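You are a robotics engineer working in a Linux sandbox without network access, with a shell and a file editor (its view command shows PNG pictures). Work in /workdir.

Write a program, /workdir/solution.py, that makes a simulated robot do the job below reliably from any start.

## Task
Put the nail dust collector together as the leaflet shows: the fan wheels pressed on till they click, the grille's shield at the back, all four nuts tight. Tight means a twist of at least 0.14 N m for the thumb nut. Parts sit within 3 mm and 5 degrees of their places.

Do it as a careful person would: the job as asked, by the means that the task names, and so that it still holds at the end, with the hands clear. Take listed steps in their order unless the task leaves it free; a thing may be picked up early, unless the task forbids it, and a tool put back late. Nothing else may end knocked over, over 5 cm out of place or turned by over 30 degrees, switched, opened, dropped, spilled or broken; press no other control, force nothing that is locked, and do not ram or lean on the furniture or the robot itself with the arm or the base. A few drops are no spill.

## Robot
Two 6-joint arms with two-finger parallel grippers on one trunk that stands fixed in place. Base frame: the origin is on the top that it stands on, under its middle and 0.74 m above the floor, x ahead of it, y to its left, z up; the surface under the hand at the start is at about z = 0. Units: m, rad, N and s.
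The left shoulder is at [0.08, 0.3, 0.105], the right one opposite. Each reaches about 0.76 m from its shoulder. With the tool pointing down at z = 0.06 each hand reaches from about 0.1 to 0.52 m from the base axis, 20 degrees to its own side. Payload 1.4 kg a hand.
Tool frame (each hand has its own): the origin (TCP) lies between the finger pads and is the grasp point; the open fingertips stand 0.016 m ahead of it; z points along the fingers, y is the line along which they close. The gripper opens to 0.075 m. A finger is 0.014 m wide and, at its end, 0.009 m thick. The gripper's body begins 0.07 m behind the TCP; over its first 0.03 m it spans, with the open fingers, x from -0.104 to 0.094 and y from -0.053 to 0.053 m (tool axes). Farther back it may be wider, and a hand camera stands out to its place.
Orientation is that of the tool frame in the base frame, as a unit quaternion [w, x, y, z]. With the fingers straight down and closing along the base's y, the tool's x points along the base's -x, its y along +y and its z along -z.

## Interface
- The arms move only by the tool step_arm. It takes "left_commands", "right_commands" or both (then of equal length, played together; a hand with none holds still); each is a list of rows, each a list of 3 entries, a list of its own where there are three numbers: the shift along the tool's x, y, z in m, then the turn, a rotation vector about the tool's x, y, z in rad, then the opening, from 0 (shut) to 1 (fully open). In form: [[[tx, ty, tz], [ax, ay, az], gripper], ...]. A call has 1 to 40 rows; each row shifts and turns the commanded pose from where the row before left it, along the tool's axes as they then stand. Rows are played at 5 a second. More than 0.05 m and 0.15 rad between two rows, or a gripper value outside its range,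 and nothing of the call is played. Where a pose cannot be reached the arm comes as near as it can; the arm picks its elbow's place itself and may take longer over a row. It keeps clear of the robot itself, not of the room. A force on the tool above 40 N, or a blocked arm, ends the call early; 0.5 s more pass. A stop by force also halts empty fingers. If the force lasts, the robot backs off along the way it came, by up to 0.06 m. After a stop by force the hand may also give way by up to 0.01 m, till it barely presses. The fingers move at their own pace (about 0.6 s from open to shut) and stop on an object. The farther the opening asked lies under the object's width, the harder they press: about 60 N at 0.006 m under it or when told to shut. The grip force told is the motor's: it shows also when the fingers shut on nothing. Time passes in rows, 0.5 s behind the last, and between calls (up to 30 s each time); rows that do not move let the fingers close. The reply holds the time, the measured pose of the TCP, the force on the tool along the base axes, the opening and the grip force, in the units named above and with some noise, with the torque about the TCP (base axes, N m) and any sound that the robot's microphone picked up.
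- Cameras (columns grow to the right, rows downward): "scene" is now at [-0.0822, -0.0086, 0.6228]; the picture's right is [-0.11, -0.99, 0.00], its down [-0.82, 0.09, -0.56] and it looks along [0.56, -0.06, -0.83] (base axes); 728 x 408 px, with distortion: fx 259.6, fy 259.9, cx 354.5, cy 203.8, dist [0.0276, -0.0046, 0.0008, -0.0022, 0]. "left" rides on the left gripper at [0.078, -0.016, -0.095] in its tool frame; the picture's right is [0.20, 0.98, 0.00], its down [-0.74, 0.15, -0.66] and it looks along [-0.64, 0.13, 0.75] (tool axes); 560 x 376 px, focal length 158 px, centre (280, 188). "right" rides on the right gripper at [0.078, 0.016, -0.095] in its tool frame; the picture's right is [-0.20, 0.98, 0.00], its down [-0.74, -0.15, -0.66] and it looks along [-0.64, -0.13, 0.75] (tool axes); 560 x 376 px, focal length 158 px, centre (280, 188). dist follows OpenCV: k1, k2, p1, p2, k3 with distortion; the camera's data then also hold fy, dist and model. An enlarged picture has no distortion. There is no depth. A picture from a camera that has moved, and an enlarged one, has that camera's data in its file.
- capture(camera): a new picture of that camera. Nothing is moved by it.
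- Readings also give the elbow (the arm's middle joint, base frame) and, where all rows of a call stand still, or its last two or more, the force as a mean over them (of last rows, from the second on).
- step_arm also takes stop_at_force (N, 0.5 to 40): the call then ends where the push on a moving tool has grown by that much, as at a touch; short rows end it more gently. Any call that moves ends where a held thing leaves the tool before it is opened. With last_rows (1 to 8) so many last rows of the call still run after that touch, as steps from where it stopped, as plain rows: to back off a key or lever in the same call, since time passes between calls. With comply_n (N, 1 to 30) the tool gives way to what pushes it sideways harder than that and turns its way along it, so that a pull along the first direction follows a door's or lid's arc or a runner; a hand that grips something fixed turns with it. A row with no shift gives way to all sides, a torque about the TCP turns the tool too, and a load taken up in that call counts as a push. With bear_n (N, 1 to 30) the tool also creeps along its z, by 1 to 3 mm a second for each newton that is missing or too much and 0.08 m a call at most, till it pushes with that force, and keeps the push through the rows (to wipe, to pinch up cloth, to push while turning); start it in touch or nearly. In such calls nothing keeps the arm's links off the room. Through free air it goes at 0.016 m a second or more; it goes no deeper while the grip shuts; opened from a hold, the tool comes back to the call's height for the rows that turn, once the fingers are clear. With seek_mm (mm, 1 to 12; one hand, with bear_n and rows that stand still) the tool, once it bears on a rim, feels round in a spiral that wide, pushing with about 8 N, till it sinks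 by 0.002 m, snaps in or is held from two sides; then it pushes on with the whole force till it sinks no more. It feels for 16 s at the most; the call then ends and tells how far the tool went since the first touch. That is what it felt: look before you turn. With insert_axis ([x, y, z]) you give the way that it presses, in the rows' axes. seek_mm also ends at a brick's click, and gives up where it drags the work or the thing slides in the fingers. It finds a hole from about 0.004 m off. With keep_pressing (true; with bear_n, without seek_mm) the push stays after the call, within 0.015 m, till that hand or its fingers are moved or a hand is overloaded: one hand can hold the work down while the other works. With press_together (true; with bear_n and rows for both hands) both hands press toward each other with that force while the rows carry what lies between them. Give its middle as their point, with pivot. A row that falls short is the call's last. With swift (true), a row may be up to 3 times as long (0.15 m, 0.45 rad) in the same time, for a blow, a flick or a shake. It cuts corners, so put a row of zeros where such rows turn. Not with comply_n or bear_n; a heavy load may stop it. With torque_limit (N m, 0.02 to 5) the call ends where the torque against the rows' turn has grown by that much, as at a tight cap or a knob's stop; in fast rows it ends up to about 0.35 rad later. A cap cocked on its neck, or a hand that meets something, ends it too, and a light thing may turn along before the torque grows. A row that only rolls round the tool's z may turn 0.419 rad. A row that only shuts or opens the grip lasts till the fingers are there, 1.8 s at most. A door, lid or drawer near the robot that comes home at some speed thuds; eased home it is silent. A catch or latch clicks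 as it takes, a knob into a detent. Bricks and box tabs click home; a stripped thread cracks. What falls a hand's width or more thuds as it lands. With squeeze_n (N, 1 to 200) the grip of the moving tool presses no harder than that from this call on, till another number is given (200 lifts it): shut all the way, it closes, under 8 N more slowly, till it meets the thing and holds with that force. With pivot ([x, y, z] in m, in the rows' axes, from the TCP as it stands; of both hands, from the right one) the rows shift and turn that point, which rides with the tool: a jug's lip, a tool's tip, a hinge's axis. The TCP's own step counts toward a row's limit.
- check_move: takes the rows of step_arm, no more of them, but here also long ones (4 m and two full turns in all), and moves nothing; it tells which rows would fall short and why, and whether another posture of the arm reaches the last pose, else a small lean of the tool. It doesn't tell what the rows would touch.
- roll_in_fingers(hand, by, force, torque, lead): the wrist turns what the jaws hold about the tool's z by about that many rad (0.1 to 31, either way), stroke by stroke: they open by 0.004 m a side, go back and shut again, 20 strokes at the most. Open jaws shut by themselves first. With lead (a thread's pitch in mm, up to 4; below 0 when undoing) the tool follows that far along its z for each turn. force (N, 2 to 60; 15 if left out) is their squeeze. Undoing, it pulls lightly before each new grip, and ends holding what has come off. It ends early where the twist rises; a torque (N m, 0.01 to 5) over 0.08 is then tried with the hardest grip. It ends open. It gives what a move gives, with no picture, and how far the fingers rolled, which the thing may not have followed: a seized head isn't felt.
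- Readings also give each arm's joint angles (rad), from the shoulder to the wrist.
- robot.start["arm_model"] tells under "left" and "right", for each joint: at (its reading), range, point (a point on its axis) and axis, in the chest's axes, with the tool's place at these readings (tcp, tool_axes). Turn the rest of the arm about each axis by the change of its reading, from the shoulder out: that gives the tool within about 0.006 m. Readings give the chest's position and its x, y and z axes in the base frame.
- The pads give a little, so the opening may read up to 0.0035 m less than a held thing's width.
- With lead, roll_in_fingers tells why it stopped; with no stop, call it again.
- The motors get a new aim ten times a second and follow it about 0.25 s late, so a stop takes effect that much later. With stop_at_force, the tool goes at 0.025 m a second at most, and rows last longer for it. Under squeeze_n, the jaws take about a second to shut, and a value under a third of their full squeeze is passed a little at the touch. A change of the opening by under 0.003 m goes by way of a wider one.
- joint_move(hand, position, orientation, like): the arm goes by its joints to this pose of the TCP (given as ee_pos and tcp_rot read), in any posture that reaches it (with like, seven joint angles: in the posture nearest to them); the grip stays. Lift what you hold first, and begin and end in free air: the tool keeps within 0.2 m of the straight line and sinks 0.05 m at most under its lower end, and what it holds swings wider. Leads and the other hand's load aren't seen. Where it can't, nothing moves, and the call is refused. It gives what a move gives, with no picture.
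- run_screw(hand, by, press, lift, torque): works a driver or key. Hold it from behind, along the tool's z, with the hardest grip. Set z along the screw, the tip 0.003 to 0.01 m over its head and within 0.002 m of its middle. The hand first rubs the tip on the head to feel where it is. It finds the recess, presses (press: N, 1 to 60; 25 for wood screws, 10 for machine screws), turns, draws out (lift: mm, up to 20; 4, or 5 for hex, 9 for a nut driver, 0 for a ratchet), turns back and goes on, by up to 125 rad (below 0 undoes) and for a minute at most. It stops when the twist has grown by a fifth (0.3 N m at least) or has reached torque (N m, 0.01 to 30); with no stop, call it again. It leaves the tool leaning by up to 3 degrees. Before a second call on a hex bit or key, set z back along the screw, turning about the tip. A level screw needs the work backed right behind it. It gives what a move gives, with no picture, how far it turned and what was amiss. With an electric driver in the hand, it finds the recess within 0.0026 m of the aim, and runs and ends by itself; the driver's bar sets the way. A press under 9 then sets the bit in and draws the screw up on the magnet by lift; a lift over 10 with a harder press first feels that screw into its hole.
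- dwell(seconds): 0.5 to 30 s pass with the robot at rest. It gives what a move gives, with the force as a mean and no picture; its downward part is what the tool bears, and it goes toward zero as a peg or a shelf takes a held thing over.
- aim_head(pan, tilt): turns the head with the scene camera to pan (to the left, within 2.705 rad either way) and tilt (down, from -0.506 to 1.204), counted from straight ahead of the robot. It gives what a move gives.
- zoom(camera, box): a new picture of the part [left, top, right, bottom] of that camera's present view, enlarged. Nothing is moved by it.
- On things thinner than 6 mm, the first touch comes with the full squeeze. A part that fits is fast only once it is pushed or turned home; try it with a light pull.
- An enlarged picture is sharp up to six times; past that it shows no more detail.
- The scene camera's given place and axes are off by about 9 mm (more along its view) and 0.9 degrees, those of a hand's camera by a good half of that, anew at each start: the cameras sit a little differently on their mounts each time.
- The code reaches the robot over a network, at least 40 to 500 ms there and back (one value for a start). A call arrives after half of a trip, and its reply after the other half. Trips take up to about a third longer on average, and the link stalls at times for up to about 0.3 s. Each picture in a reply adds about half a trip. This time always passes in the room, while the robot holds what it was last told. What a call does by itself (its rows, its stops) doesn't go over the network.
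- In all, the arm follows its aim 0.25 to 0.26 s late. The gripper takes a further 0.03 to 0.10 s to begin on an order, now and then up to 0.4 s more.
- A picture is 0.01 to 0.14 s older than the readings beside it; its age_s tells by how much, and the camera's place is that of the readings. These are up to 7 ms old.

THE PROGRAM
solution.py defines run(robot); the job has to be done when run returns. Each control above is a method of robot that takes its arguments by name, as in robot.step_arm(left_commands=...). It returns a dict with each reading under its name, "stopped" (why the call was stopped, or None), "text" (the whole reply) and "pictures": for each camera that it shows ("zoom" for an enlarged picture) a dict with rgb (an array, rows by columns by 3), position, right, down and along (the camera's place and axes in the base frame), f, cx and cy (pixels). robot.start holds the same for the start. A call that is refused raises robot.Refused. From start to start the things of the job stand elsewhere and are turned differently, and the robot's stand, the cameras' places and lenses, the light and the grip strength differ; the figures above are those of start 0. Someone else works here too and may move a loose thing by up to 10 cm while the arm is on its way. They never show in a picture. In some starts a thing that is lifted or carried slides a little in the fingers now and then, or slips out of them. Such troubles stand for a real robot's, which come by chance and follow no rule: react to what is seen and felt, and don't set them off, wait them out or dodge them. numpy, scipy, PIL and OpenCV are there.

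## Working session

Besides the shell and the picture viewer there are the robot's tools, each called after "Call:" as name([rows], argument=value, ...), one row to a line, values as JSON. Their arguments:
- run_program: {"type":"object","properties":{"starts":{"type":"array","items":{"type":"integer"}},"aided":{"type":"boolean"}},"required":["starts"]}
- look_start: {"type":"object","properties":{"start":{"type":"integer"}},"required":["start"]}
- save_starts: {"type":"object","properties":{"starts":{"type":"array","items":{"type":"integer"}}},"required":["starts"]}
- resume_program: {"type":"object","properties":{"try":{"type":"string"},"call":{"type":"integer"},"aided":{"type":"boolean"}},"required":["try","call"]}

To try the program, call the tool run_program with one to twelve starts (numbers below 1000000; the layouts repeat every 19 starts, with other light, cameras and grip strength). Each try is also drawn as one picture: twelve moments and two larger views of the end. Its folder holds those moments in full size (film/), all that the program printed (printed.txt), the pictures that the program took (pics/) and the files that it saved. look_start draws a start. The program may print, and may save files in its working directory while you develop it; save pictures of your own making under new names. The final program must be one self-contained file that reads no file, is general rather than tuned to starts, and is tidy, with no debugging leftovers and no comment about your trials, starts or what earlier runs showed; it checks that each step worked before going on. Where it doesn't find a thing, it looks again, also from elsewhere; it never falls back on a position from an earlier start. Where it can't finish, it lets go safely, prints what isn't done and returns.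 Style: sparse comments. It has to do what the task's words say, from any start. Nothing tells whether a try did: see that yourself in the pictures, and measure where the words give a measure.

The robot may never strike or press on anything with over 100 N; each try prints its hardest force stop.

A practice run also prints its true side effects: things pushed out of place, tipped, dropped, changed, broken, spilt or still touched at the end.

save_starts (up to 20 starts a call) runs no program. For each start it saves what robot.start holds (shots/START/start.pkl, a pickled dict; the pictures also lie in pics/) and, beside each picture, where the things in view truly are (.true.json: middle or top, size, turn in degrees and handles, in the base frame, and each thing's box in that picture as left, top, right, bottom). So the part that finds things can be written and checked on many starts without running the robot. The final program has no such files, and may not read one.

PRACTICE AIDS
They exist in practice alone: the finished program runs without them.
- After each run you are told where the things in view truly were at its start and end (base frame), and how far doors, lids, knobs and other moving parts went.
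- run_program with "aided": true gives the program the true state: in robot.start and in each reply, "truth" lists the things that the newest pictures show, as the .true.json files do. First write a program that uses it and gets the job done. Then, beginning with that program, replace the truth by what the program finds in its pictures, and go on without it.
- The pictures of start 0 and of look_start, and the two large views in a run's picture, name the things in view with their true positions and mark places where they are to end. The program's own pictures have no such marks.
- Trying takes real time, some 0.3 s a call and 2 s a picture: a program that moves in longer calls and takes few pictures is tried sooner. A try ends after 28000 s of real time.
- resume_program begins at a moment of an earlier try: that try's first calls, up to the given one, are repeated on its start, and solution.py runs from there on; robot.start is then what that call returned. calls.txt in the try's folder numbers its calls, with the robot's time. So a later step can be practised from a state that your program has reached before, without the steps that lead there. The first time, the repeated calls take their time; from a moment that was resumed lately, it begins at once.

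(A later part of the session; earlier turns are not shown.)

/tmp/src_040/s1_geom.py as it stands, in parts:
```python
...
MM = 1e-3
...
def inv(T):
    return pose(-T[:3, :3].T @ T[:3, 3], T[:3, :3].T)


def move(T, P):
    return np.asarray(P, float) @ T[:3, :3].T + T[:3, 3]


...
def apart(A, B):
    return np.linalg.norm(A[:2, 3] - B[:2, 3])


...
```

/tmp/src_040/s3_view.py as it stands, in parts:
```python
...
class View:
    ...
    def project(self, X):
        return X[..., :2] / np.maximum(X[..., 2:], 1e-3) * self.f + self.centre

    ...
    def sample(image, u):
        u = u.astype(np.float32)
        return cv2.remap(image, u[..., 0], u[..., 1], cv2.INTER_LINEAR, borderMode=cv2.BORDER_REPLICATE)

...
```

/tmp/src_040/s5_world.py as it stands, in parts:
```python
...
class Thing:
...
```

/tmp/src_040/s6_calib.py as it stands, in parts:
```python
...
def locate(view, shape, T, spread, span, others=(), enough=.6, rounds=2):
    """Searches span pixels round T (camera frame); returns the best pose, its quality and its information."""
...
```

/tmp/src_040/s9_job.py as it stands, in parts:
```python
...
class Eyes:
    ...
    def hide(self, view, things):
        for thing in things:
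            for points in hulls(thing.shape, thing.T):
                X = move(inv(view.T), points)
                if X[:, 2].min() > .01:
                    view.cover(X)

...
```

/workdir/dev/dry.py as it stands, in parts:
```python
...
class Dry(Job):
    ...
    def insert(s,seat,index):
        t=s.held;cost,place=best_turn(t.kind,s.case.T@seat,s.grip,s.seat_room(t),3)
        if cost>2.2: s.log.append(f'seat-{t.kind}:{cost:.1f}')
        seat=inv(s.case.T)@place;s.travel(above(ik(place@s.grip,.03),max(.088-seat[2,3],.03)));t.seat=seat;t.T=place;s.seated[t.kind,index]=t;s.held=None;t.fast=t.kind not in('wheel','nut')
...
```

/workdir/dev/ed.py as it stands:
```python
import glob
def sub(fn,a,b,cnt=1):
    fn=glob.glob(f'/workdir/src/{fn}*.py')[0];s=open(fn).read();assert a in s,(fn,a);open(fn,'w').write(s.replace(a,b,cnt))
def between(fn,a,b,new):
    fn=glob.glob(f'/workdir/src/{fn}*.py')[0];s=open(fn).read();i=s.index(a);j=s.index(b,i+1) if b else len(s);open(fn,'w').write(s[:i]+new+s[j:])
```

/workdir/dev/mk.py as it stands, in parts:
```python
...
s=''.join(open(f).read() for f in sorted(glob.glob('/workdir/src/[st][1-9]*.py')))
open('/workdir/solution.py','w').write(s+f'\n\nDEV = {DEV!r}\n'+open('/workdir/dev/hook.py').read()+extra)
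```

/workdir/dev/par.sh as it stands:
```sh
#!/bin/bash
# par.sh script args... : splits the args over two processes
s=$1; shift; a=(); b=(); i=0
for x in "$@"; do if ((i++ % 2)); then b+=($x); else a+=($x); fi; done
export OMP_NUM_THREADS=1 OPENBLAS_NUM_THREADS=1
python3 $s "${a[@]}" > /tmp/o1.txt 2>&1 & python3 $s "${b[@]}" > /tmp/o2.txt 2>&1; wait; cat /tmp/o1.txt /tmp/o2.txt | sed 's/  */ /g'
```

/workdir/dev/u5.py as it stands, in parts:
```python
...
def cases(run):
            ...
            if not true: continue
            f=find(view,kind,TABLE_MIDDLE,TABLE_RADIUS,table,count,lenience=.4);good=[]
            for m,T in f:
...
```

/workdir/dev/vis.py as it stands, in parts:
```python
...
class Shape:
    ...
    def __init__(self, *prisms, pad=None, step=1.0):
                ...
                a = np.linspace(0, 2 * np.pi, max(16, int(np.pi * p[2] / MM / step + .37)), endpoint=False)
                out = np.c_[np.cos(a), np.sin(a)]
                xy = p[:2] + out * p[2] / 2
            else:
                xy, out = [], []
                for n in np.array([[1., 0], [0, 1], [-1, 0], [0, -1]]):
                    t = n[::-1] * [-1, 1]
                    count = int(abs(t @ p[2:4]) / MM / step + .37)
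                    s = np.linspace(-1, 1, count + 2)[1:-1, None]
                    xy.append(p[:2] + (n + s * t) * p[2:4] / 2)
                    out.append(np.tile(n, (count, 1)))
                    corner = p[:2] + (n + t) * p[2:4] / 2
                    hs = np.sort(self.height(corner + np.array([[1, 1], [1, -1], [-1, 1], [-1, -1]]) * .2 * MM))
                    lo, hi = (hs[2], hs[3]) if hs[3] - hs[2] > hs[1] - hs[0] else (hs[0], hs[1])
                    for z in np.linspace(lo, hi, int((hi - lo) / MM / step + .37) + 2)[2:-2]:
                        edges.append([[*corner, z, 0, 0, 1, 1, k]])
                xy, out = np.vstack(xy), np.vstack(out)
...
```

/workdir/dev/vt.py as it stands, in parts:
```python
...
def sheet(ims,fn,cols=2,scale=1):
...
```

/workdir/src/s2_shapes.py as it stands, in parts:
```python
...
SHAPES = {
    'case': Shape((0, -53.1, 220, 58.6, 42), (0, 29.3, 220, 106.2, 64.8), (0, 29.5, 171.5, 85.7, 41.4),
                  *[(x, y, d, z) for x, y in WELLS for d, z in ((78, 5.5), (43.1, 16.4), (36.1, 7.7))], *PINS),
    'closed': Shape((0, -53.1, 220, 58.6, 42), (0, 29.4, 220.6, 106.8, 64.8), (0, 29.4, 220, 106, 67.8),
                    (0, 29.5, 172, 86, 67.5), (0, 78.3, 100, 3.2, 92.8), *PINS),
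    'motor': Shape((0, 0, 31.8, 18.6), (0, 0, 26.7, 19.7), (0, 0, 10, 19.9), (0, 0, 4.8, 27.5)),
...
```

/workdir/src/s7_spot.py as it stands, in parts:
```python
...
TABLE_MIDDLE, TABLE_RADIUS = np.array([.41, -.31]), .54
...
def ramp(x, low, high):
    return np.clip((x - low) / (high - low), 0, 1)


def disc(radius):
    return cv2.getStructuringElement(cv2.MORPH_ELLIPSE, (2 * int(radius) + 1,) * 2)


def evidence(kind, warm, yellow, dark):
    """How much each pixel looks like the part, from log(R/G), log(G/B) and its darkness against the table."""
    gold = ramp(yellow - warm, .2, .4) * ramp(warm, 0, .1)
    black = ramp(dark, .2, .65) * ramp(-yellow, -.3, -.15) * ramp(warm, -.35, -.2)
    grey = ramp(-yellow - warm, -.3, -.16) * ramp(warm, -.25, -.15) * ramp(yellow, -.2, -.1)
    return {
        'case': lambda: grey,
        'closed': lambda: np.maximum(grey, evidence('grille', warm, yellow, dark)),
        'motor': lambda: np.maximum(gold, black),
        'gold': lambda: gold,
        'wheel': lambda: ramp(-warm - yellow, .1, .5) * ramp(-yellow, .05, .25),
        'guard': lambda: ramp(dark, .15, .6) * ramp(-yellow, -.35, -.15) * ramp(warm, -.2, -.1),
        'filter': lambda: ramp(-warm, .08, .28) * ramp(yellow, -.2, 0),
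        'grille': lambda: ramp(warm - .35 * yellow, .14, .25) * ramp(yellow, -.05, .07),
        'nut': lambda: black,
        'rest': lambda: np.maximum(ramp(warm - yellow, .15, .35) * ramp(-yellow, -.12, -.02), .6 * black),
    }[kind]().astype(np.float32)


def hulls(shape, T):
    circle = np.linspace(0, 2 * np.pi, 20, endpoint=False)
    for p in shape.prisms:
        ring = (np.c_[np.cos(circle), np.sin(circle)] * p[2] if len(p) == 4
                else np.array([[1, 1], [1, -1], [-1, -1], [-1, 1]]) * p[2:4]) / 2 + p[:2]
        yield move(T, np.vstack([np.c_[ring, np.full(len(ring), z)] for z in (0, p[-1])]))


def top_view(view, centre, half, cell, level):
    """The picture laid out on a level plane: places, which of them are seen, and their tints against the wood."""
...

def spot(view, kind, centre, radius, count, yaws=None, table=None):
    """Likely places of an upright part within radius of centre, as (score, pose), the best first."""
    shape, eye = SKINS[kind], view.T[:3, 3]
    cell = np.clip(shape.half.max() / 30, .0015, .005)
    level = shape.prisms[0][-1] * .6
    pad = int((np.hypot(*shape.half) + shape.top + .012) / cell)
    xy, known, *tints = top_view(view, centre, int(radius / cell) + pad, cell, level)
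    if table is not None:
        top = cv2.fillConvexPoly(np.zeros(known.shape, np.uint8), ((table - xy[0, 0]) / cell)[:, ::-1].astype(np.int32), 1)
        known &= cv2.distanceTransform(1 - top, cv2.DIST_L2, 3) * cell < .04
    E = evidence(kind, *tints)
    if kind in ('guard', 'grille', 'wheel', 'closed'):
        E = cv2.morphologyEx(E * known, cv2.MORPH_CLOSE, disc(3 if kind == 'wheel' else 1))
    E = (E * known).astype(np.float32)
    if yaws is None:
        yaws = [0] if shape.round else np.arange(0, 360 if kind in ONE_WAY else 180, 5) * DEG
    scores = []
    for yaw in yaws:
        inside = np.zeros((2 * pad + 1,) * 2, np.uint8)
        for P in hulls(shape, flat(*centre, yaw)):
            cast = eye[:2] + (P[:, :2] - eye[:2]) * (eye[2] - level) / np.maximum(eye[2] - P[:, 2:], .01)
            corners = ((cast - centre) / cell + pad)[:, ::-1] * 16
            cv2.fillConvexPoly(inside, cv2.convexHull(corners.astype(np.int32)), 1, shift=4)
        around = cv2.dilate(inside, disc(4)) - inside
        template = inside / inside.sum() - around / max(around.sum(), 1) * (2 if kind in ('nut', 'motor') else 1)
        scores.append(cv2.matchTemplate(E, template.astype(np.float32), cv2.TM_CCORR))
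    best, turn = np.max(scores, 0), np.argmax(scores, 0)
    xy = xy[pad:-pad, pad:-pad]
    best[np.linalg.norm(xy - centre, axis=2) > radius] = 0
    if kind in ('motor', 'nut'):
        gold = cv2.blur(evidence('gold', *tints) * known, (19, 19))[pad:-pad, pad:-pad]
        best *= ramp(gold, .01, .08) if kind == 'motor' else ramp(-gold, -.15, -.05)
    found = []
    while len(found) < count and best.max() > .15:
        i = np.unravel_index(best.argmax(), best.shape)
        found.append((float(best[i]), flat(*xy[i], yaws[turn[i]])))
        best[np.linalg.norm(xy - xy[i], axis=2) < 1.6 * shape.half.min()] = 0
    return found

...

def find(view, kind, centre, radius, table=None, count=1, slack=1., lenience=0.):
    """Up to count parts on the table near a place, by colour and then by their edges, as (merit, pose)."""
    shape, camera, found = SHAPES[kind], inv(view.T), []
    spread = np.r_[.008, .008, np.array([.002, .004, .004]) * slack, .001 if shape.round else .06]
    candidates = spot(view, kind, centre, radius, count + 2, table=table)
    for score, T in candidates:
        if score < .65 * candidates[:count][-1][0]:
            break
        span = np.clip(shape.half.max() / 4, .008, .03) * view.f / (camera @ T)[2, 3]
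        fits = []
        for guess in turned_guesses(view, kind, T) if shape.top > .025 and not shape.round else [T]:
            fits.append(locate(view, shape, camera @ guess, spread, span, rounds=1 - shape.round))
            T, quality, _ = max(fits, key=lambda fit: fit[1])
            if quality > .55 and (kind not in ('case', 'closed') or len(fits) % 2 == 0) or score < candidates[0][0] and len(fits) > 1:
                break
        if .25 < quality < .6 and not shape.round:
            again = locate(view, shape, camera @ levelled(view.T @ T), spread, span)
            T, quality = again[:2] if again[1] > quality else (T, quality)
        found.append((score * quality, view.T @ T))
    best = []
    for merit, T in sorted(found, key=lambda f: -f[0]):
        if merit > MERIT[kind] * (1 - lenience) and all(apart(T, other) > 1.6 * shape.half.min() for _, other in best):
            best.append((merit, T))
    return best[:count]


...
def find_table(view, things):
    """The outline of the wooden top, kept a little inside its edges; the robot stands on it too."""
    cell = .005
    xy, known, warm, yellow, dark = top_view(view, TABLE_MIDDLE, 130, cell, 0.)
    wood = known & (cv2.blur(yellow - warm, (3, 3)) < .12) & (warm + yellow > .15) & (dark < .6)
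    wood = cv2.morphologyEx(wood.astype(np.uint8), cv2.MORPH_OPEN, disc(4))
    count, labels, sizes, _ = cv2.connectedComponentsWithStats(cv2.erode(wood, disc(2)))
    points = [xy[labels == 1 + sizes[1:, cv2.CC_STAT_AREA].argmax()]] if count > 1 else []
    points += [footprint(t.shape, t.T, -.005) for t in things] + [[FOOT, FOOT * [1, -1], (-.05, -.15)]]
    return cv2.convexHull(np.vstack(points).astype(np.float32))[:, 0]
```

View /workdir/view/a.png

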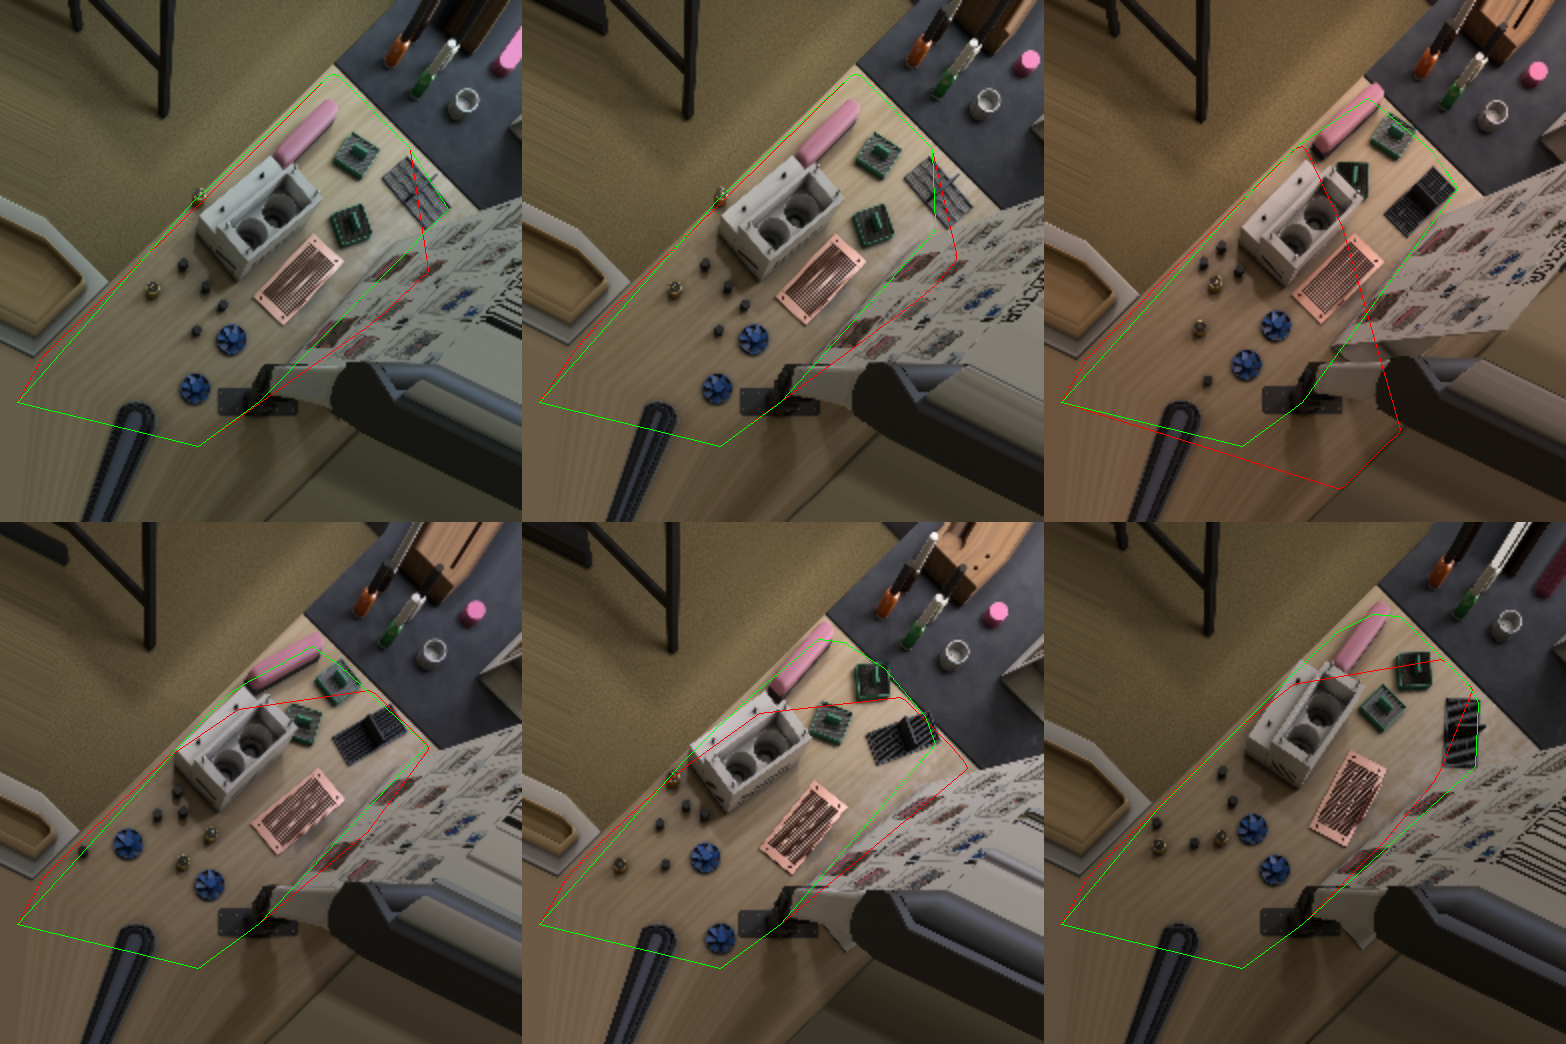

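```bash
cd /workdir; cat > /tmp/p.py <<'EOF'
import sys; sys.path.insert(0,'/workdir/dev')
from ed import *
sub('s7','def spot(view, kind, centre, radius, count, yaws=None, table=None):','def spot(view, kind, centre, radius, count, yaws=None):')
between('s7','    if table is not None:\n        top =','    E = evidence(kind, *tints)','')
sub('s7',"""    if kind in ('motor', 'nut'):
        gold =""","""    wood, seen = (cv2.blur(m.astype(np.float32), (2 * pad + 1,) * 2) for m in (known & is_wood(*tints), known))
    best *= ramp(wood / (seen + 1e-3), .05, .25)[pad:-pad, pad:-pad]
    if kind in ('motor', 'nut'):
        gold =""")
sub('s7','def find(view, kind, centre, radius, table=None, count=1, slack=1., lenience=0.):','def find(view, kind, centre, radius, count=1, slack=1., lenience=0.):')
sub('s7','count + 2, table=table)','count + 2)')
sub('s7',"""    wood = known & (cv2.blur(yellow - warm, (3, 3)) < .12) & (warm + yellow > .15) & (dark < .6)
    wood = cv2.morphologyEx(wood.astype(np.uint8), cv2.MORPH_OPEN, disc(4))""","""    wood = cv2.morphologyEx((known & is_wood(*tints)).astype(np.uint8), cv2.MORPH_OPEN, disc(4))""")
sub('s7',"xy, known, warm, yellow, dark = top_view(view, TABLE_MIDDLE, 130, cell, 0.)","xy, known, *tints = top_view(view, TABLE_MIDDLE, 130, .005, 0.)")
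sub('s7',"    cell = .005\n","")
sub('s7',"def hulls(shape, T):","""def is_wood(warm, yellow, dark):
    return (cv2.blur(yellow - warm, (3, 3)) < .12) & (warm + yellow > .15) & (dark < .6)


def hulls(shape, T):""")
EOF
python3 /tmp/p.py
cat > dev/u7.py <<'EOF'
import os,sys; os.chdir('/workdir'); sys.path.insert(0,'dev')
from u5 import *
ims=[]
kind=os.environ.get('K','guard')
for run in sys.argv[1:]:
    j,n,view,th,L=next(cases(run))
    C=[T for k,T,t in th if k=='case'][0]
    T,q,_=locate(view,SHAPES['case'],inv(view.T)@C,[.008,.008,.005,.01,.01,.04],25)
    view.T=C@inv(view.T@T)@view.T
    j.hide(view,[Thing('leaflet',L),Thing('case',C)]+[Thing(k,T) for k,T,t in th if k in ('grille','rest','filter') and k!=kind])
    G=[T for k,T,t in th if k==kind]
    c=spot(view,kind,TABLE_MIDDLE,TABLE_RADIUS,4)
    print(run,[(round(s,2),round(min(apart(T,g) for g in G)/MM)) for s,T in c],[(round(m,2),round(min(apart(T,g) for g in G)/MM)) for m,T in find(view,kind,TABLE_MIDDLE,TABLE_RADIUS,len(G),lenience=.5)],flush=True)
    xy,known,*t=top_view(view,G[0][:2,3],50,.003,0.002)
    X=move(inv(view.T),np.dstack([xy,0*xy[...,0]]));im=view.sample(view.rgb,view.project(X))
    E=(evidence(kind,*t)*known*255).astype(np.uint8)
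    ims.append(cv2.resize(np.hstack([im,np.dstack([E]*3)]),None,fx=1.5,fy=1.5))
sheet(ims,5)
EOF
time python3 dev/u7.py keep/0*
```

```text
keep/039_start10 [(0.65, 3), (0.49, 204), (0.43, 79), (0.4, 144)] [(np.float64(0.47), 3)]
keep/039_start11 [(0.85, 4), (0.5, 186), (0.39, 135), (0.38, 69)] [(np.float64(0.65), 7)]
keep/039_start12 [(0.6, 310), (0.58, 7), (0.47, 248), (0.45, 191)] [(np.float64(0.35), 6)]
keep/039_start13 [(0.91, 5), (0.43, 72), (0.42, 195), (0.4, 177)] [(np.float64(0.61), 11)]
keep/039_start14 [(0.87, 6), (0.42, 74), (0.41, 170), (0.37, 79)] [(np.float64(0.57), 13)]
keep/039_start15 [(0.59, 41), (0.34, 144), (0.32, 261), (0.31, 74)] [(np.float64(0.39), 13)]
keep/039_start16 [(0.63, 7), (0.57, 373), (0.53, 159), (0.37, 74)] [(np.float64(0.41), 4)]Traceback (most recent call last):
  File "/workdir/dev/u7.py", line 6, in <module>
    j,n,view,th,L=next(cases(run))
                  ~~~~^^^^^^^^^^^^
StopIteration

real	0m12.928s
user	0m12.109s
sys	0m1.106s
```

View /workdir/view/a.png

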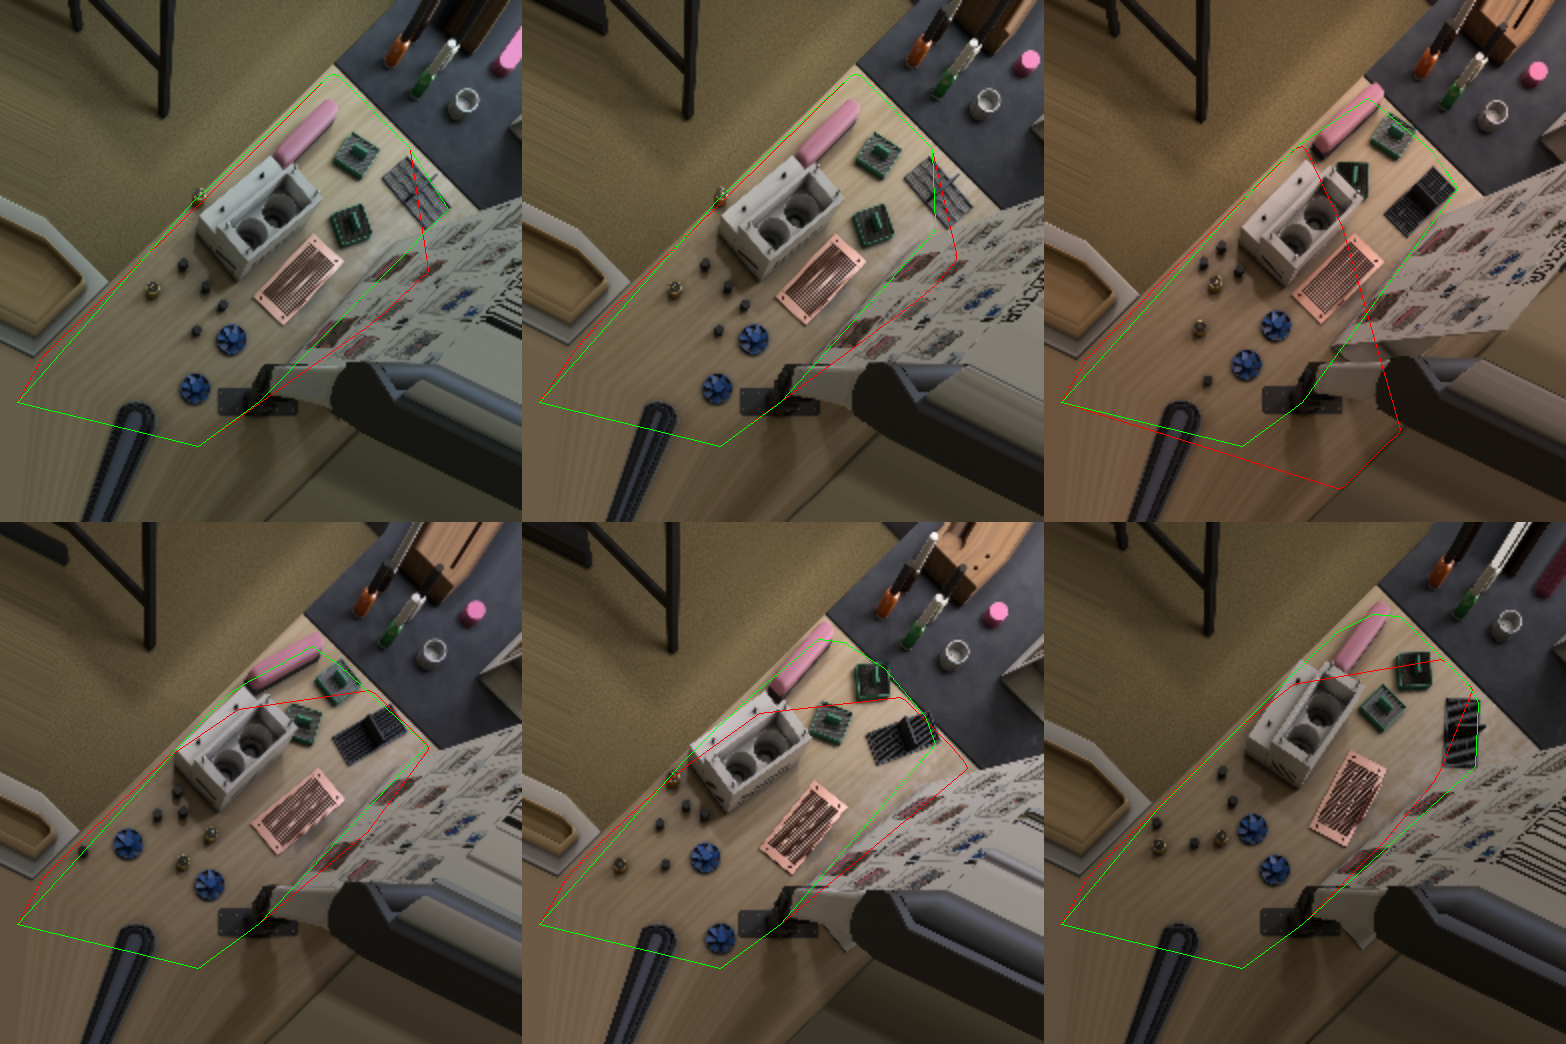

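```bash
cd /workdir; sed -i 's/^    j,n,view,th,L=next(cases(run))/    if not glob.glob(run+"\/state*"): continue\n    j,n,view,th,L=next(cases(run))/; s/(round(m,2),/(round(float(m),2),/' dev/u7.py; time python3 dev/u7.py keep/0*
```

```text
keep/039_start10 [(0.65, 3), (0.49, 204), (0.43, 79), (0.4, 144)] [(0.47, 3)]
keep/039_start11 [(0.85, 4), (0.5, 186), (0.39, 135), (0.38, 69)] [(0.65, 7)]
keep/039_start12 [(0.6, 310), (0.58, 7), (0.47, 248), (0.45, 191)] [(0.35, 6)]
keep/039_start13 [(0.91, 5), (0.43, 72), (0.42, 195), (0.4, 177)] [(0.61, 11)]
keep/039_start14 [(0.87, 6), (0.42, 74), (0.41, 170), (0.37, 79)] [(0.57, 13)]
keep/039_start15 [(0.59, 41), (0.34, 144), (0.32, 261), (0.31, 74)] [(0.39, 13)]
keep/039_start16 [(0.63, 7), (0.57, 373), (0.53, 159), (0.37, 74)] [(0.41, 4)]
keep/039_start18 [(0.88, 5), (0.46, 170), (0.42, 73), (0.36, 217)] [(0.66, 6)]
keep/039_start2 [(0.85, 6), (0.54, 267), (0.53, 240), (0.43, 219)] [(0.56, 5)]
keep/039_start22 [(0.83, 6), (0.48, 238), (0.48, 302), (0.46, 74)] [(0.55, 4)]
keep/039_start25 [(0.8, 6), (0.43, 347), (0.41, 64), (0.37, 148)] [(0.58, 8)]
keep/040_start29 [(0.55, 3), (0.51, 207), (0.4, 264), (0.4, 79)] [(0.38, 6)]
keep/040_start31 [(0.51, 191), (0.49, 310), (0.47, 7), (0.45, 248)] [(0.3, 6)]
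keep/040_start34 [(0.69, 7), (0.42, 76), (0.32, 260), (0.32, 88)] [(0.57, 6)]
keep/040_start35 [(0.68, 7), (0.61, 373), (0.5, 159), (0.4, 74)] [(0.46, 8)]
keep/040_start36 [(0.73, 10), (0.39, 78), (0.33, 298), (0.31, 97)] [(0.51, 6)]
keep/040_start37 [(0.88, 5), (0.48, 168), (0.42, 73), (0.35, 144)] [(0.59, 6)]
keep/040_start38 [(0.76, 7), (0.46, 264), (0.44, 73), (0.37, 181)] [(0.47, 11)]
keep/040_start39 [(0.88, 3), (0.46, 178), (0.44, 71), (0.42, 193)] [(0.66, 2)]
keep/040_start41 [(0.87, 7), (0.5, 316), (0.48, 247), (0.41, 74)] [(0.66, 4)]
keep/040_start42 [(0.9, 4), (0.55, 302), (0.51, 264), (0.45, 72)] [(0.58, 10)]
keep/040_start44 [(0.77, 6), (0.48, 136), (0.39, 353), (0.38, 64)] [(0.57, 7)]
real	0m37.683s
user	0m36.469s
sys	0m2.097s
```

View /workdir/view/a.png

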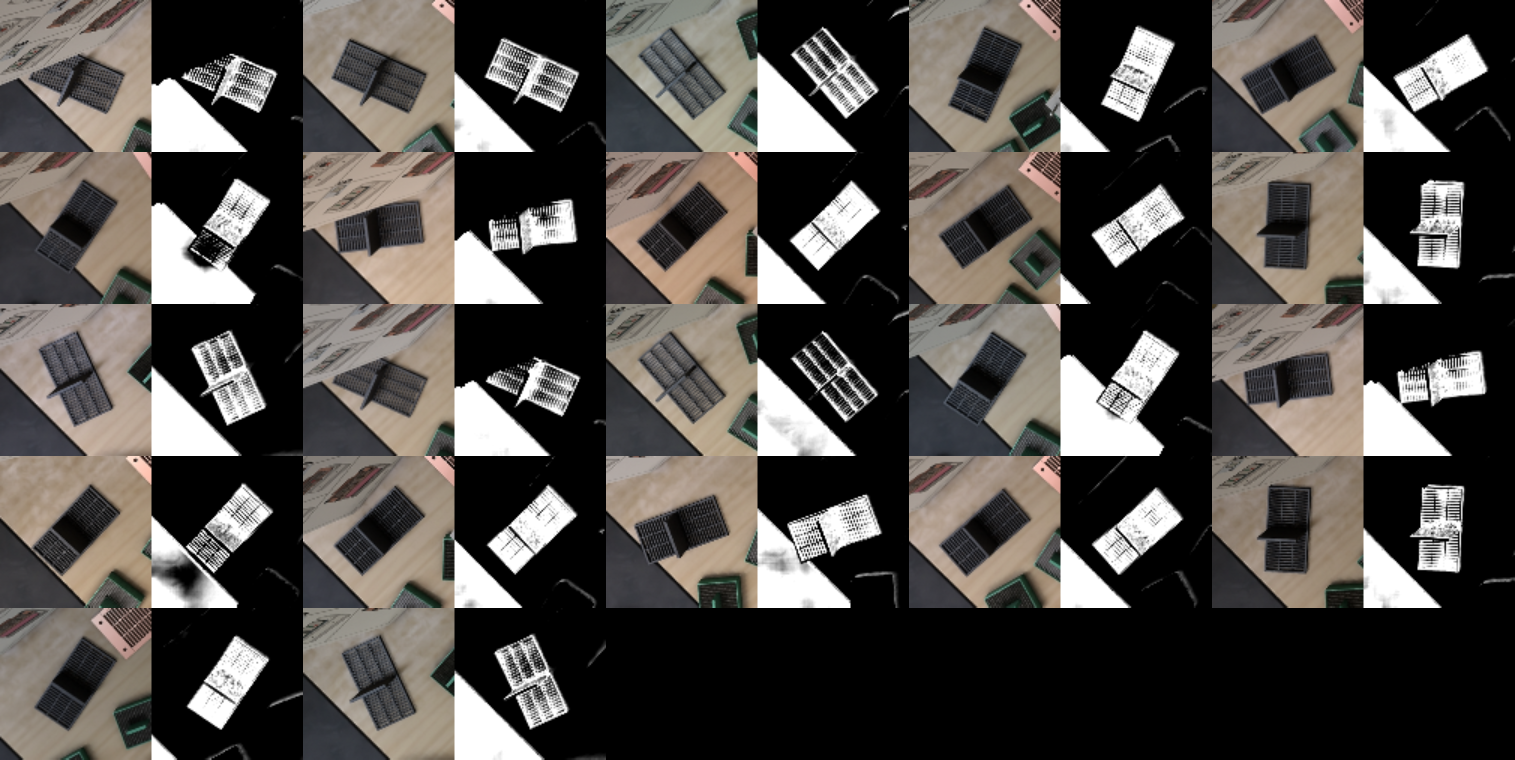

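```bash
cd /workdir; cat > /tmp/p.py <<'EOF'
import sys; sys.path.insert(0,'/workdir/dev')
from ed import *
sub('s7',"'guard': lambda: ramp(dark, .15, .6) * ramp(-yellow, -.35, -.15) * ramp(warm, -.2, -.1),",
 "'guard': lambda: np.maximum(ramp(dark, .15, .6) * ramp(-yellow, -.35, -.15) * ramp(warm, -.2, -.1), grey * ramp(dark, 0, .2)),")
sub('s7',"disc(3 if kind == 'wheel' else 1)","disc({'wheel': 3, 'guard': 2}.get(kind, 1))")
sub('s7',"count + 2)","count + 3)")
EOF
python3 /tmp/p.py;  time python3 dev/u7.py keep/0*
```

```text
keep/039_start10 [(0.73, 6), (0.49, 194), (0.42, 73), (0.4, 339)] [(0.48, 5)]
keep/039_start11 [(0.91, 3), (0.48, 184), (0.39, 67), (0.39, 70)] [(0.67, 4)]
keep/039_start12 [(0.91, 7), (0.54, 309), (0.39, 224), (0.39, 70)] [(0.55, 6)]
keep/039_start13 [(0.93, 3), (0.43, 201), (0.43, 71), (0.43, 185)] [(0.63, 13)]
keep/039_start14 [(0.87, 4), (0.41, 72), (0.39, 68), (0.38, 172)] [(0.56, 6)]
keep/039_start15 [(0.69, 11), (0.39, 80), (0.35, 168), (0.34, 74)] [(0.45, 11)]
keep/039_start16 [(0.72, 5), (0.58, 396), (0.5, 159), (0.41, 332)] [(0.48, 7)]
keep/039_start18 [(0.9, 4), (0.43, 186), (0.43, 71), (0.31, 65)] [(0.55, 5)]
keep/039_start2 [(0.92, 4), (0.54, 254), (0.47, 246), (0.43, 211)] [(0.67, 4)]
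keep/039_start22 [(0.9, 6), (0.54, 353), (0.51, 272), (0.51, 212)] [(0.6, 4)]
keep/039_start25 [(0.89, 6), (0.37, 64), (0.37, 339), (0.35, 153)] [(0.65, 8)]
keep/040_start29 [(0.75, 3), (0.49, 204), (0.44, 71), (0.42, 338)] [(0.52, 6)]
keep/040_start31 [(0.93, 8), (0.57, 309), (0.5, 179), (0.44, 241)] [(0.59, 6)]
keep/040_start34 [(0.68, 11), (0.39, 80), (0.32, 58), (0.28, 263)] [(0.55, 8)]
keep/040_start35 [(0.74, 5), (0.59, 396), (0.51, 159), (0.41, 74)] [(0.49, 7)]
keep/040_start36 [(0.73, 10), (0.48, 300), (0.41, 78), (0.4, 104)] [(0.51, 6)]
keep/040_start37 [(0.9, 4), (0.42, 71), (0.42, 183), (0.34, 152)] [(0.65, 1)]
keep/040_start38 [(0.75, 7), (0.43, 293), (0.4, 70), (0.36, 209)] [(0.57, 7)]
keep/040_start39 [(0.92, 3), (0.43, 186), (0.43, 71), (0.41, 190)] [(0.68, 2)]
keep/040_start41 [(0.91, 6), (0.57, 354), (0.52, 238), (0.41, 74)] [(0.68, 2)]
keep/040_start42 [(0.94, 1), (0.47, 264), (0.44, 70), (0.44, 220)] [(0.57, 1)]
keep/040_start44 [(0.91, 6), (0.48, 139), (0.39, 71), (0.39, 339)] [(0.67, 7)]
real	0m33.152s
user	0m31.458s
sys	0m2.636s
```

```bash
cd /workdir; sed -i 's/TABLE_RADIUS,table,count,lenience/TABLE_RADIUS,count,lenience/; /if table is None: table=find_table/d' dev/u5.py
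rm -rf /tmp/bench; mkdir /tmp/bench; (bash dev/par.sh dev/u5.py keep/0* > /tmp/bench/out.txt 2>&1 &) ; sleep 5; echo started; sed -n 1,12p dev/lib.py; cat dev/dry.py dev/dry.sh
```

```text
started
import glob,pickle,sys,time,json
for _f in sorted(glob.glob('/workdir/src/s[1-9]*.py')): exec(compile(open(_f).read(),_f,'exec'))
from vt import load,sheet
np.set_printoptions(precision=2,suppress=True,linewidth=200)
def draw(view,shape,T,k=1,img=None,colour=(255,0,0),others=()):
    if img is None:
        img=cv2.resize(view.rgb,None,fx=k,fy=k,interpolation=cv2.INTER_CUBIC)
        m=cv2.resize(view.mask,None,fx=k,fy=k,interpolation=cv2.INTER_NEAREST);img[(m>0)&(cv2.erode(m,np.ones((3,3)))==0)]=(0,255,255)
    P,u,n=view.visible(shape,T,others,gap=5)
    for p in (u+.5)*k-.5: cv2.circle(img,tuple(np.rint(p*16).astype(int)),10,colour,-1,cv2.LINE_AA,4)
    return img
import os,sys; os.chdir('/workdir'); sys.path.insert(0,'dev')
from st import *
import lib; lib.note=note
from lay import layout
from t21 import top
TABLE=state('runs/038_start10/state144.z').table;STAND[:]=0
def parts(s):
    th=layout(s)
    for f in glob.glob(f'runs/038_start{s}/log.pkl')+[f for f in glob.glob('runs/04*/log.pkl')+glob.glob('runs/039*/log.pkl') if int(f.split('start')[1].split('/')[0])%19==s][:1]:
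        for n,name,k,r in pickle.load(open(f,'rb'))[0][:40]:
            for t in r.get('truth',[]):
                if not any(t['name']==u['name'] and np.abs(np.subtract(t['centre'],u['centre'])).max()<.03 for u in th) and sum(t['name']==u['name'] for u in th)<len(SEATS.get(t['name'].split()[-1],[[0]])[0]): th.append(t)
    return [Thing(t['name'].split()[-1],flat(*t['centre'][:2],t['yaw']*DEG)) for t in th if t['name'].split()[-1] in SHAPES]
class FakeArm:
    gap=opening=OPEN;target=PARK;q=PARK
    def allows(s,q,o): return True
    def error(s,q): return 0*q
class Dry(Job):
    def __init__(s,things):
        s.arm=FakeArm();s.leaflet=[t for t in things if t.kind=='leaflet'][0];pass
        s.things=[t for t in things if t is not s.leaflet];s.case=[t for t in things if t.kind=='case'][0];s.seated={}
        s.fixed=np.maximum(Relief([s.leaflet],None,.006).map,robot_relief(s.arm));s.held=None;s.troubles=0;s.random=np.random.default_rng(0);s.log=[];s.marks=[]
        s.table=cv2.convexHull(np.vstack([TABLE,[FOOT * [1, -1], (-.05, -.15)]]+[footprint(t.shape,t.T,-.005) for t in s.things]).astype(np.float32))[:,0]
    def travel(s,goal):
        p=plan_travel(s.arm.target,goal,s.hand(),s.others(),s.fixed,lambda p:True)
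        if p is None: raise Trouble('no way')
        s.arm.target=s.arm.q=goal
    def pick(s,t,G):
        s.arm.gap=s.arm.opening=min(width_of(t.kind)+.022,OPEN);q=ik(t.T@G);s.travel(above(q,.045));s.held,s.grip=t,G;s.arm.target=above(q,.03);s.arm.gap=s.arm.opening=width_of(t.kind)
        c=s.room(t,.022).cost(t.T@G)
        if c>2.6: s.log.append(f'{t.kind}@{c:.1f}')
        return True
    def put(s,T):
        s.travel(above(ik(T@s.grip,.03),.025));s.log.append('stow-'+s.held.kind[:3]);s.held.T=T;s.held=None
    def drag(s,t,step):
        room=Room(s.others(t),s.fixed,0)
        for k,step in enumerate((step,step/2,step/4)):
            T=plan_press(t,step,room)
            if T is not None:break
        else: raise Trouble('no press')
        s.arm.gap=s.arm.opening=0;q=ik(T);s.travel(above(q,.035));t.T=pose(step)@t.T;s.arm.target=above(ik(pose(step)@T),.05)
        s.log.append(f'drag-{t.kind[:3]}({np.linalg.norm(step)*100:.0f}{"!"*k} q1={q[0]:.2f} t{np.arccos(-T[2,2])/DEG:.0f})')
    def carry_case(s,place):
        g=ik(place@s.grip,.03)
        if plan_travel(s.arm.target,above(g,.02),s.hand(),s.others(),s.fixed,lambda p:True,.022) is None: raise Trouble('no way case')
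        s.held=None;s.set_case(place);s.arm.target=above(g,.05)
    def calibrate(s,n):pass
    def survey(s,anchored=False):pass
    def search(s,k): raise LookupError
    def preview(s,tool): s.travel(above(ik(tool),.02))
    def insert(s,seat,index):
        t=s.held;cost,place=best_turn(t.kind,s.case.T@seat,s.grip,s.seat_room(t),3)
        if cost>2.2: s.log.append(f'seat-{t.kind}:{cost:.1f}')
        seat=inv(s.case.T)@place;s.travel(above(ik(place@s.grip,.03),max(.088-seat[2,3],.03)));t.seat=seat;t.T=place;s.seated[t.kind,index]=t;s.held=None;t.fast=t.kind not in('wheel','nut')
    def click(s,w):
        G=pose((w.shape.top+TIP)*UP,DOWN);c,T=best_turn('wheel',w.T,G,s.room(w,-width_of('wheel')),5)
        if c>1.3: s.log.append(f'click:{c:.1f}')
    def tighten(s,n):
        k=len(s.free_turns(n))
        if k<22: s.log.append(f'turns:{k}')
def dry(s,seed=None):
    things=parts(s);t0=time.time();tag=''
    if seed is not None:
        r=np.random.default_rng(seed*19+s)
        for _ in range(99):
            t=r.choice([t for t in things if t.kind not in('leaflet',)]);a=r.uniform(0,7);d=r.uniform(.05,.1);T=pose([d*np.cos(a),d*np.sin(a),0])@t.T
            if inside(TABLE,[T[:2,3]]) and reach_of(T)>.1 and np.hypot(*T[:2,3])>.09 and not any(overlap(footprint(t.shape,T,.005),footprint(u.shape,u.T))>0 for u in things if u is not t): t.T=T;tag=f'{t.kind}->{T[:2,3].round(2)}';break
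    j=Dry(things)
    try:
        j.move_case()
        for st in ORDER:
            try: j.step(*st)
            except LookupError: j.log.append('absent-'+st[0])
    except Trouble as e: j.log.append(f'FAIL {e}')
    print(s,seed,tag,*j.log,f'{time.time()-t0:.0f}s',flush=True);return j
if __name__=='__main__':
    for a in sys.argv[1:]:
        s,_,seed=a.partition(':');j=dry(int(s),int(seed) if seed else None)
    if len(sys.argv)==2: sheet([top(j)],1)
export OMP_NUM_THREADS=1 OPENBLAS_NUM_THREADS=1; cd /workdir
a=(); b=(); i=0; for x in "$@"; do if (( i++ % 2 )); then b+=($x); else a+=($x); fi; done
(python3 dev/dry.py ${a[@]} > /tmp/d1 2>&1 &  python3 dev/dry.py ${b[@]} > /tmp/d2 2>&1; wait); cat /tmp/d1 /tmp/d2 | sed 's/ None //'
```

```bash
cd /workdir; grep -E "stroke|stud|tight|wring" runs/040_start41/log.txt | cut -c1-130 | head -48; grep -E "stroke|stud|tight|wring|TROUBLE" runs/040_start35/log.txt | cut -c1-130 | tail -32
```

```text
557 808s stud 0.26 [ 0.8 -0.8] #108
581 857s stroke 3.8 False 20.7 [-0.2 -0.3] [-2.1  0.9  1.2  0.  -0.6 -0.3] 
588 876s stroke 7.5 False 21.3 [ 0.5 -0.3] [-0.1  0.6 -0.3 -0.1 -0.1 -0.4] 
595 894s stroke 11.2 False 20.7 [ 0.2 -0.4] [-0.   0.6  0.4  0.3 -0.3 -0.3] 
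602 913s stroke 15.0 False 20.8 [ 0.1 -0.4] [ 0.7  0.8  1.5  0.4 -0.1 -0.2] 
609 932s stroke 18.8 False 20.9 [0.  0.3] [ 0.9  0.6 -1.3  0.1 -0.1 -0.4] 
616 951s stroke 22.5 False 20.9 [-0.8  0.1] [ 0.2  1.1  0.2 -0.1 -0.5 -0.3] 
623 968s stroke 26.2 False 20.6 [-0.3  0.2] [-0.4  1.6  1.   0.1 -0.7 -0.2] 
630 987s stroke 30.0 False 20.6 [ 0.2 -0.5] [-0.1  1.1  1.2  0.2 -0.7  0.1] 
637 1006s stroke 33.8 False 20.8 [0.6 0.1] [-0.3  0.7 -2.2  0.2 -0.8  0. ] 
644 1027s stroke 37.5 False 21.1 [-0.5  0.1] [-0.1  1.5  1.   0.4 -0.9 -0.3] 
651 1043s stroke 38.6 True 20.8 [-0.1  0.4] [-2.  -1.1 -0.2  0.3  0.7 -3.7] 
660 1058s wring stopped in row 8 (ri [-0.7 -0.4 -0.3  0.4  0.1  4.9] 
661 1060s wring stopped in row 5 (ri [-0.   0.1  0.1 -0.   0.1  2.2] 
661 1060s tight 38.6 
680 1084s stud 0.27 [1.  1.3] #125
700 1126s stroke 3.9 False 21.3 [0.2 1.6] [-1.3  0.2  0.4 -0.  -0.7 -0.1] 
708 1145s stroke 7.8 False 21.0 [ 0.8 -0.7] [-1.5 -0.5  2.5  0.3 -0.8 -0.4] 
716 1164s stroke 11.6 False 20.9 [-0.7  0.1] [-0.5  0.5 -0.7 -0.3 -0.8 -0.1] 
724 1183s stroke 15.5 False 21.0 [0.4 0.3] [-1.2  0.1  1.  -0.1 -1.1 -0.2] 
733 1205s stroke 19.4 False 20.9 [-1.6 -0.2] [-1.2  1.5  1.  -0.7 -1.3 -0.1] 
741 1224s stroke 23.2 False 21.1 [1.1 0.2] [-2.6  0.4  4.4  0.  -1.9  0.2] 
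749 1245s stroke 27.1 False 20.7 [ 0.1 -0.3] [-0.6  0.1  1.3 -0.4 -1.1  0. ] 
757 1264s stroke 31.0 False 20.8 [ 0.1 -0. ] [-1.   0.   0.2 -0.7 -1.6  0.1] 
765 1284s stroke 34.9 False 21.4 [0.1 0.2] [-2.2  0.1  1.5 -0.5 -2.   0.1] 
773 1306s stroke 38.0 True 20.9 [ 0.3 -0.1] [-3.5  0.2  1.2  0.4 -2.5  2.5] 
783 1327s wring stopped in row 13 (r [-0.5 -0.5 -0.1  0.1 -0.2  9.8] 
784 1330s wring stopped in row 6 (ri [0.2 0.2 0.  0.1 0.1 3.7] 
784 1330s tight 38.0 
802 1352s stud 0.25 [0.2 0.9] #141
819 1381s stroke 1.8 False 20.7 [ 1.3 -0.4] [-0.1 -0.   0.4  0.1 -0.1 -0.4] 
826 1394s stroke 3.5 False 20.9 [-0.4  0. ] [ 0.1 -0.4  0.4  0.2 -0.1 -0.5] 
833 1407s stroke 5.2 False 21.0 [ 0.4 -0.3] [ 0.1  0.4  0.  -0.1  0.1 -0.1] 
840 1421s stroke 7.0 False 20.9 [-0.3  0.1] [ 0.2 -0.   1.2 -0.1  0.4 -0.3] 
847 1435s stroke 8.8 False 20.8 [0. 0.] [-0.2 -0.   0.6 -0.1  0.4 -0.2] 
854 1447s stroke 10.5 False 21.1 [0.5 0.3] [ 1.  -0.1  0.1 -0.1  0.5 -0.3] 
861 1460s stroke 12.2 False 21.2 [-0.7 -0.1] [-0.4 -0.3  0.3 -0.1  0.2 -0.2] 
868 1473s stroke 14.0 False 20.7 [ 0.5 -0.1] [-0.   0.2  0.5 -0.2  0.5 -0.3] 
875 1486s stroke 15.8 False 21.0 [-1.2  0.8] [ 1.2 -0.9 -0.6  0.1  0.6 -0.1] 
882 1500s stroke 17.5 False 21.2 [ 1.  -0.7] [-1.1  0.1 -0.6 -0.5  0.1  0. ] 
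889 1512s stroke 19.2 False 21.0 [-0.4  0.4] [-0.1 -0.4  1.4 -0.2  0.8 -0.4] 
896 1525s stroke 21.0 False 21.0 [ 0.5 -0.3] [ 1.4  0.   0.7 -0.2  0.7 -0.3] 
903 1538s stroke 22.8 False 21.1 [-0.3  0.2] [-0.4 -0.4  0.4 -0.2  0.6 -0.5] 
910 1552s stroke 24.5 False 20.7 [-0.3  0.1] [ 0.4 -0.6  1.8 -0.3  1.  -0.3] 
917 1564s stroke 26.2 False 21.0 [ 0.4 -0. ] [ 1.1 -0.4 -0.  -0.5  0.8  0.2] 
924 1578s stroke 28.0 False 21.1 [-0.4  0.4] [ 1.5 -1.2  1.6 -0.1  1.5 -0.1] 
931 1592s stroke 29.8 False 20.9 [ 0.4 -0.3] [ 0.6 -0.7 -0.2 -0.3  0.8 -0.3] 
938 1604s stroke 31.5 False 20.9 [ 0.5 -0. ] [ 3.  -0.4 -0.  -0.2  1.6 -0.3] 
763 1394s wring stopped in row 13 (r [ 0.  -0.3 -0.3  0.1  0.   8.6] 
764 1398s wring stopped in row 7 (ri [-0.1 -0.1  0.1  0.3 -0.   3.9] 
764 1398s tight 38.6 
782 1422s stud 0.26 [-0.3 -0.1] #144
808 1478s stroke 3.8 False 20.9 [-0.2 -1.8] [-0.4 -1.1  1.3  0.2 -0.3 -0.3] 
815 1498s stroke 7.5 False 20.9 [-0.3  0.5] [-0.8 -1.6  0.2 -0.  -0.5 -0.4] 
822 1516s stroke 11.2 False 20.8 [-0.5 -0.5] [-2.  -0.7 -0.8 -0.3 -0.5 -0.1] 
829 1535s stroke 15.0 False 20.7 [ 0.2 -0. ] [-1.6 -0.5 -0.1  0.1 -0.7 -0.7] 
836 1554s stroke 18.8 False 20.6 [0.  0.2] [-0.4 -0.9 -0.4 -0.  -0.3 -0.5] 
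843 1573s stroke 22.5 False 20.7 [ 0.2 -0.1] [-3.2 -0.8 -0.8 -0.1 -0.8 -0.2] 
850 1591s stroke 26.2 False 21.0 [-0.1  0.1] [-0.6 -1.  -0.6  0.  -0.4 -0.5] 
857 1610s stroke 30.0 False 20.5 [0.2 0. ] [-1.  -1.5 -1.7 -0.3 -0.5 -0.4] 
864 1629s stroke 33.8 False 20.8 [-0.2  0.1] [-0.7 -1.4  0.2  0.3 -0.6 -0.5] 
871 1652s stroke 37.5 False 20.9 [-0.4 -0.5] [-1.5 -0.9 -0.8  0.  -0.7 -0.7] 
878 1669s stroke 38.9 True 20.8 [-0.1  0.2] [-1.4 -0.9 -0.   0.3 -0.2 -2.8] 
887 1684s wring stopped in row 8 (ri [-0.3 -0.  -0.1  0.2 -0.2  4.6] 
888 1688s wring stopped in row 10 (r [-0.4 -0.4 -0.1  0.3 -0.1  7.3] 
888 1688s tight 38.9 
907 1714s stud 0.26 [-0.3  0. ] #161
931 1760s stroke 1.8 False 21.1 [-1.   1.9] [-3.4 -3.4 -0.7  0.5 -0.6 -0.4] 
938 1774s stroke 3.5 False 20.9 [ 0.8 -0.8] [-1.  -2.4  2.7  0.9 -0.  -0.8] 
946 1790s stroke 5.2 False 20.9 [ 3.7 -3.1] [ 4.5  1.   0.9  0.3  1.5 -0.7] 
954 1806s stroke 7.0 False 19.1 [ 5.5 -4.1] [15.   6.3 -1.  -1.2  3.8 -0.7] 
961 1819s stroke 7.0 False 0.1 [ 5.8 -2.9] [ 3.1  4.5 -0.  -1.5  0.7  0.2] 
968 1830s stroke 7.0 False 0.1 [ 2.6 -2. ] [-0.1  1.1 -0.5 -0.6  0.3 -0.2] 
975 1842s stroke 7.0 False 0.0 [ 5.9 -4.1] [ 0.   1.5 -1.4  0.1  0.2 -0.1] 
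979 1844s TROUBLE the fingers miss the nut 
992 1860s TROUBLE the case is not in sight 
1005 1886s TROUBLE the case is not in sight 
1018 1911s TROUBLE the case is not in sight 
1031 1936s TROUBLE the case is not in sight 
1044 1960s TROUBLE the case is not in sight 
```

```bash
cd /workdir; cat /tmp/bench/out.txt | cut -c1-200 | head -70; cat /tmp/o1.txt /tmp/o2.txt | wc -l; pgrep -f u5.py; grep -h "at grasp" runs/039*/log.txt runs/040*/log.txt | sed 's/.*at grasp //; s/\] \[.*//; s/\[/ /' | awk '{m=sqrt($3*$3+$4*$4+$5*$5); if (m>4) print $1,$2,$3,$4,$5}' | head -30; grep -h "at grasp" runs/039*/log.txt runs/040*/log.txt | wc -l
```

```text
31
4355
4357
4358
filter 1.2 -0.4 1.1 -5.7
rest 0.5 1. -0.8 4.5
filter 1.0 -1.7 -2. 3.3
nut 1.2 3. -0.7 3.3
rest 0.9 -0.1 -1.8 3.8
grille 0.6 1.4 -0.8 3.7
nut 1.0 2.8 0.2 4.4
case 1.1 -0.2 -0.9 4.1
guard 1.0 2. -0.5 3.5
grille 0.9 -8.6 15.2 -18.7
grille 1.1 -6.3 14.5 -19.
grille 1.0 -3.7 18.1 -19.2
grille 1.0 -3.7 -14.6 -20.
grille 1.1 -1. -12.5 -16.9
grille 0.8 -3.3 14.5 -19.1
filter 0.5 -0.3 1. -4.5
wheel 0.7 -8.7 3. -11.
guard 0.3 0.7 1.2 3.8
filter 1.1 -1.6 -2.8 3.3
nut 0.8 2.2 -1.1 3.2
guard 1.1 -2.4 -2.5 3.8
nut 3.0 0.1 0.7 -6.8
nut 1.2 2. -2.5 2.7
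nut 0.3 1.6 -1.6 3.6
motor 0.6 3.7 0.2 3.6
guard 3.1 3. -4.7 -7.4
393
```

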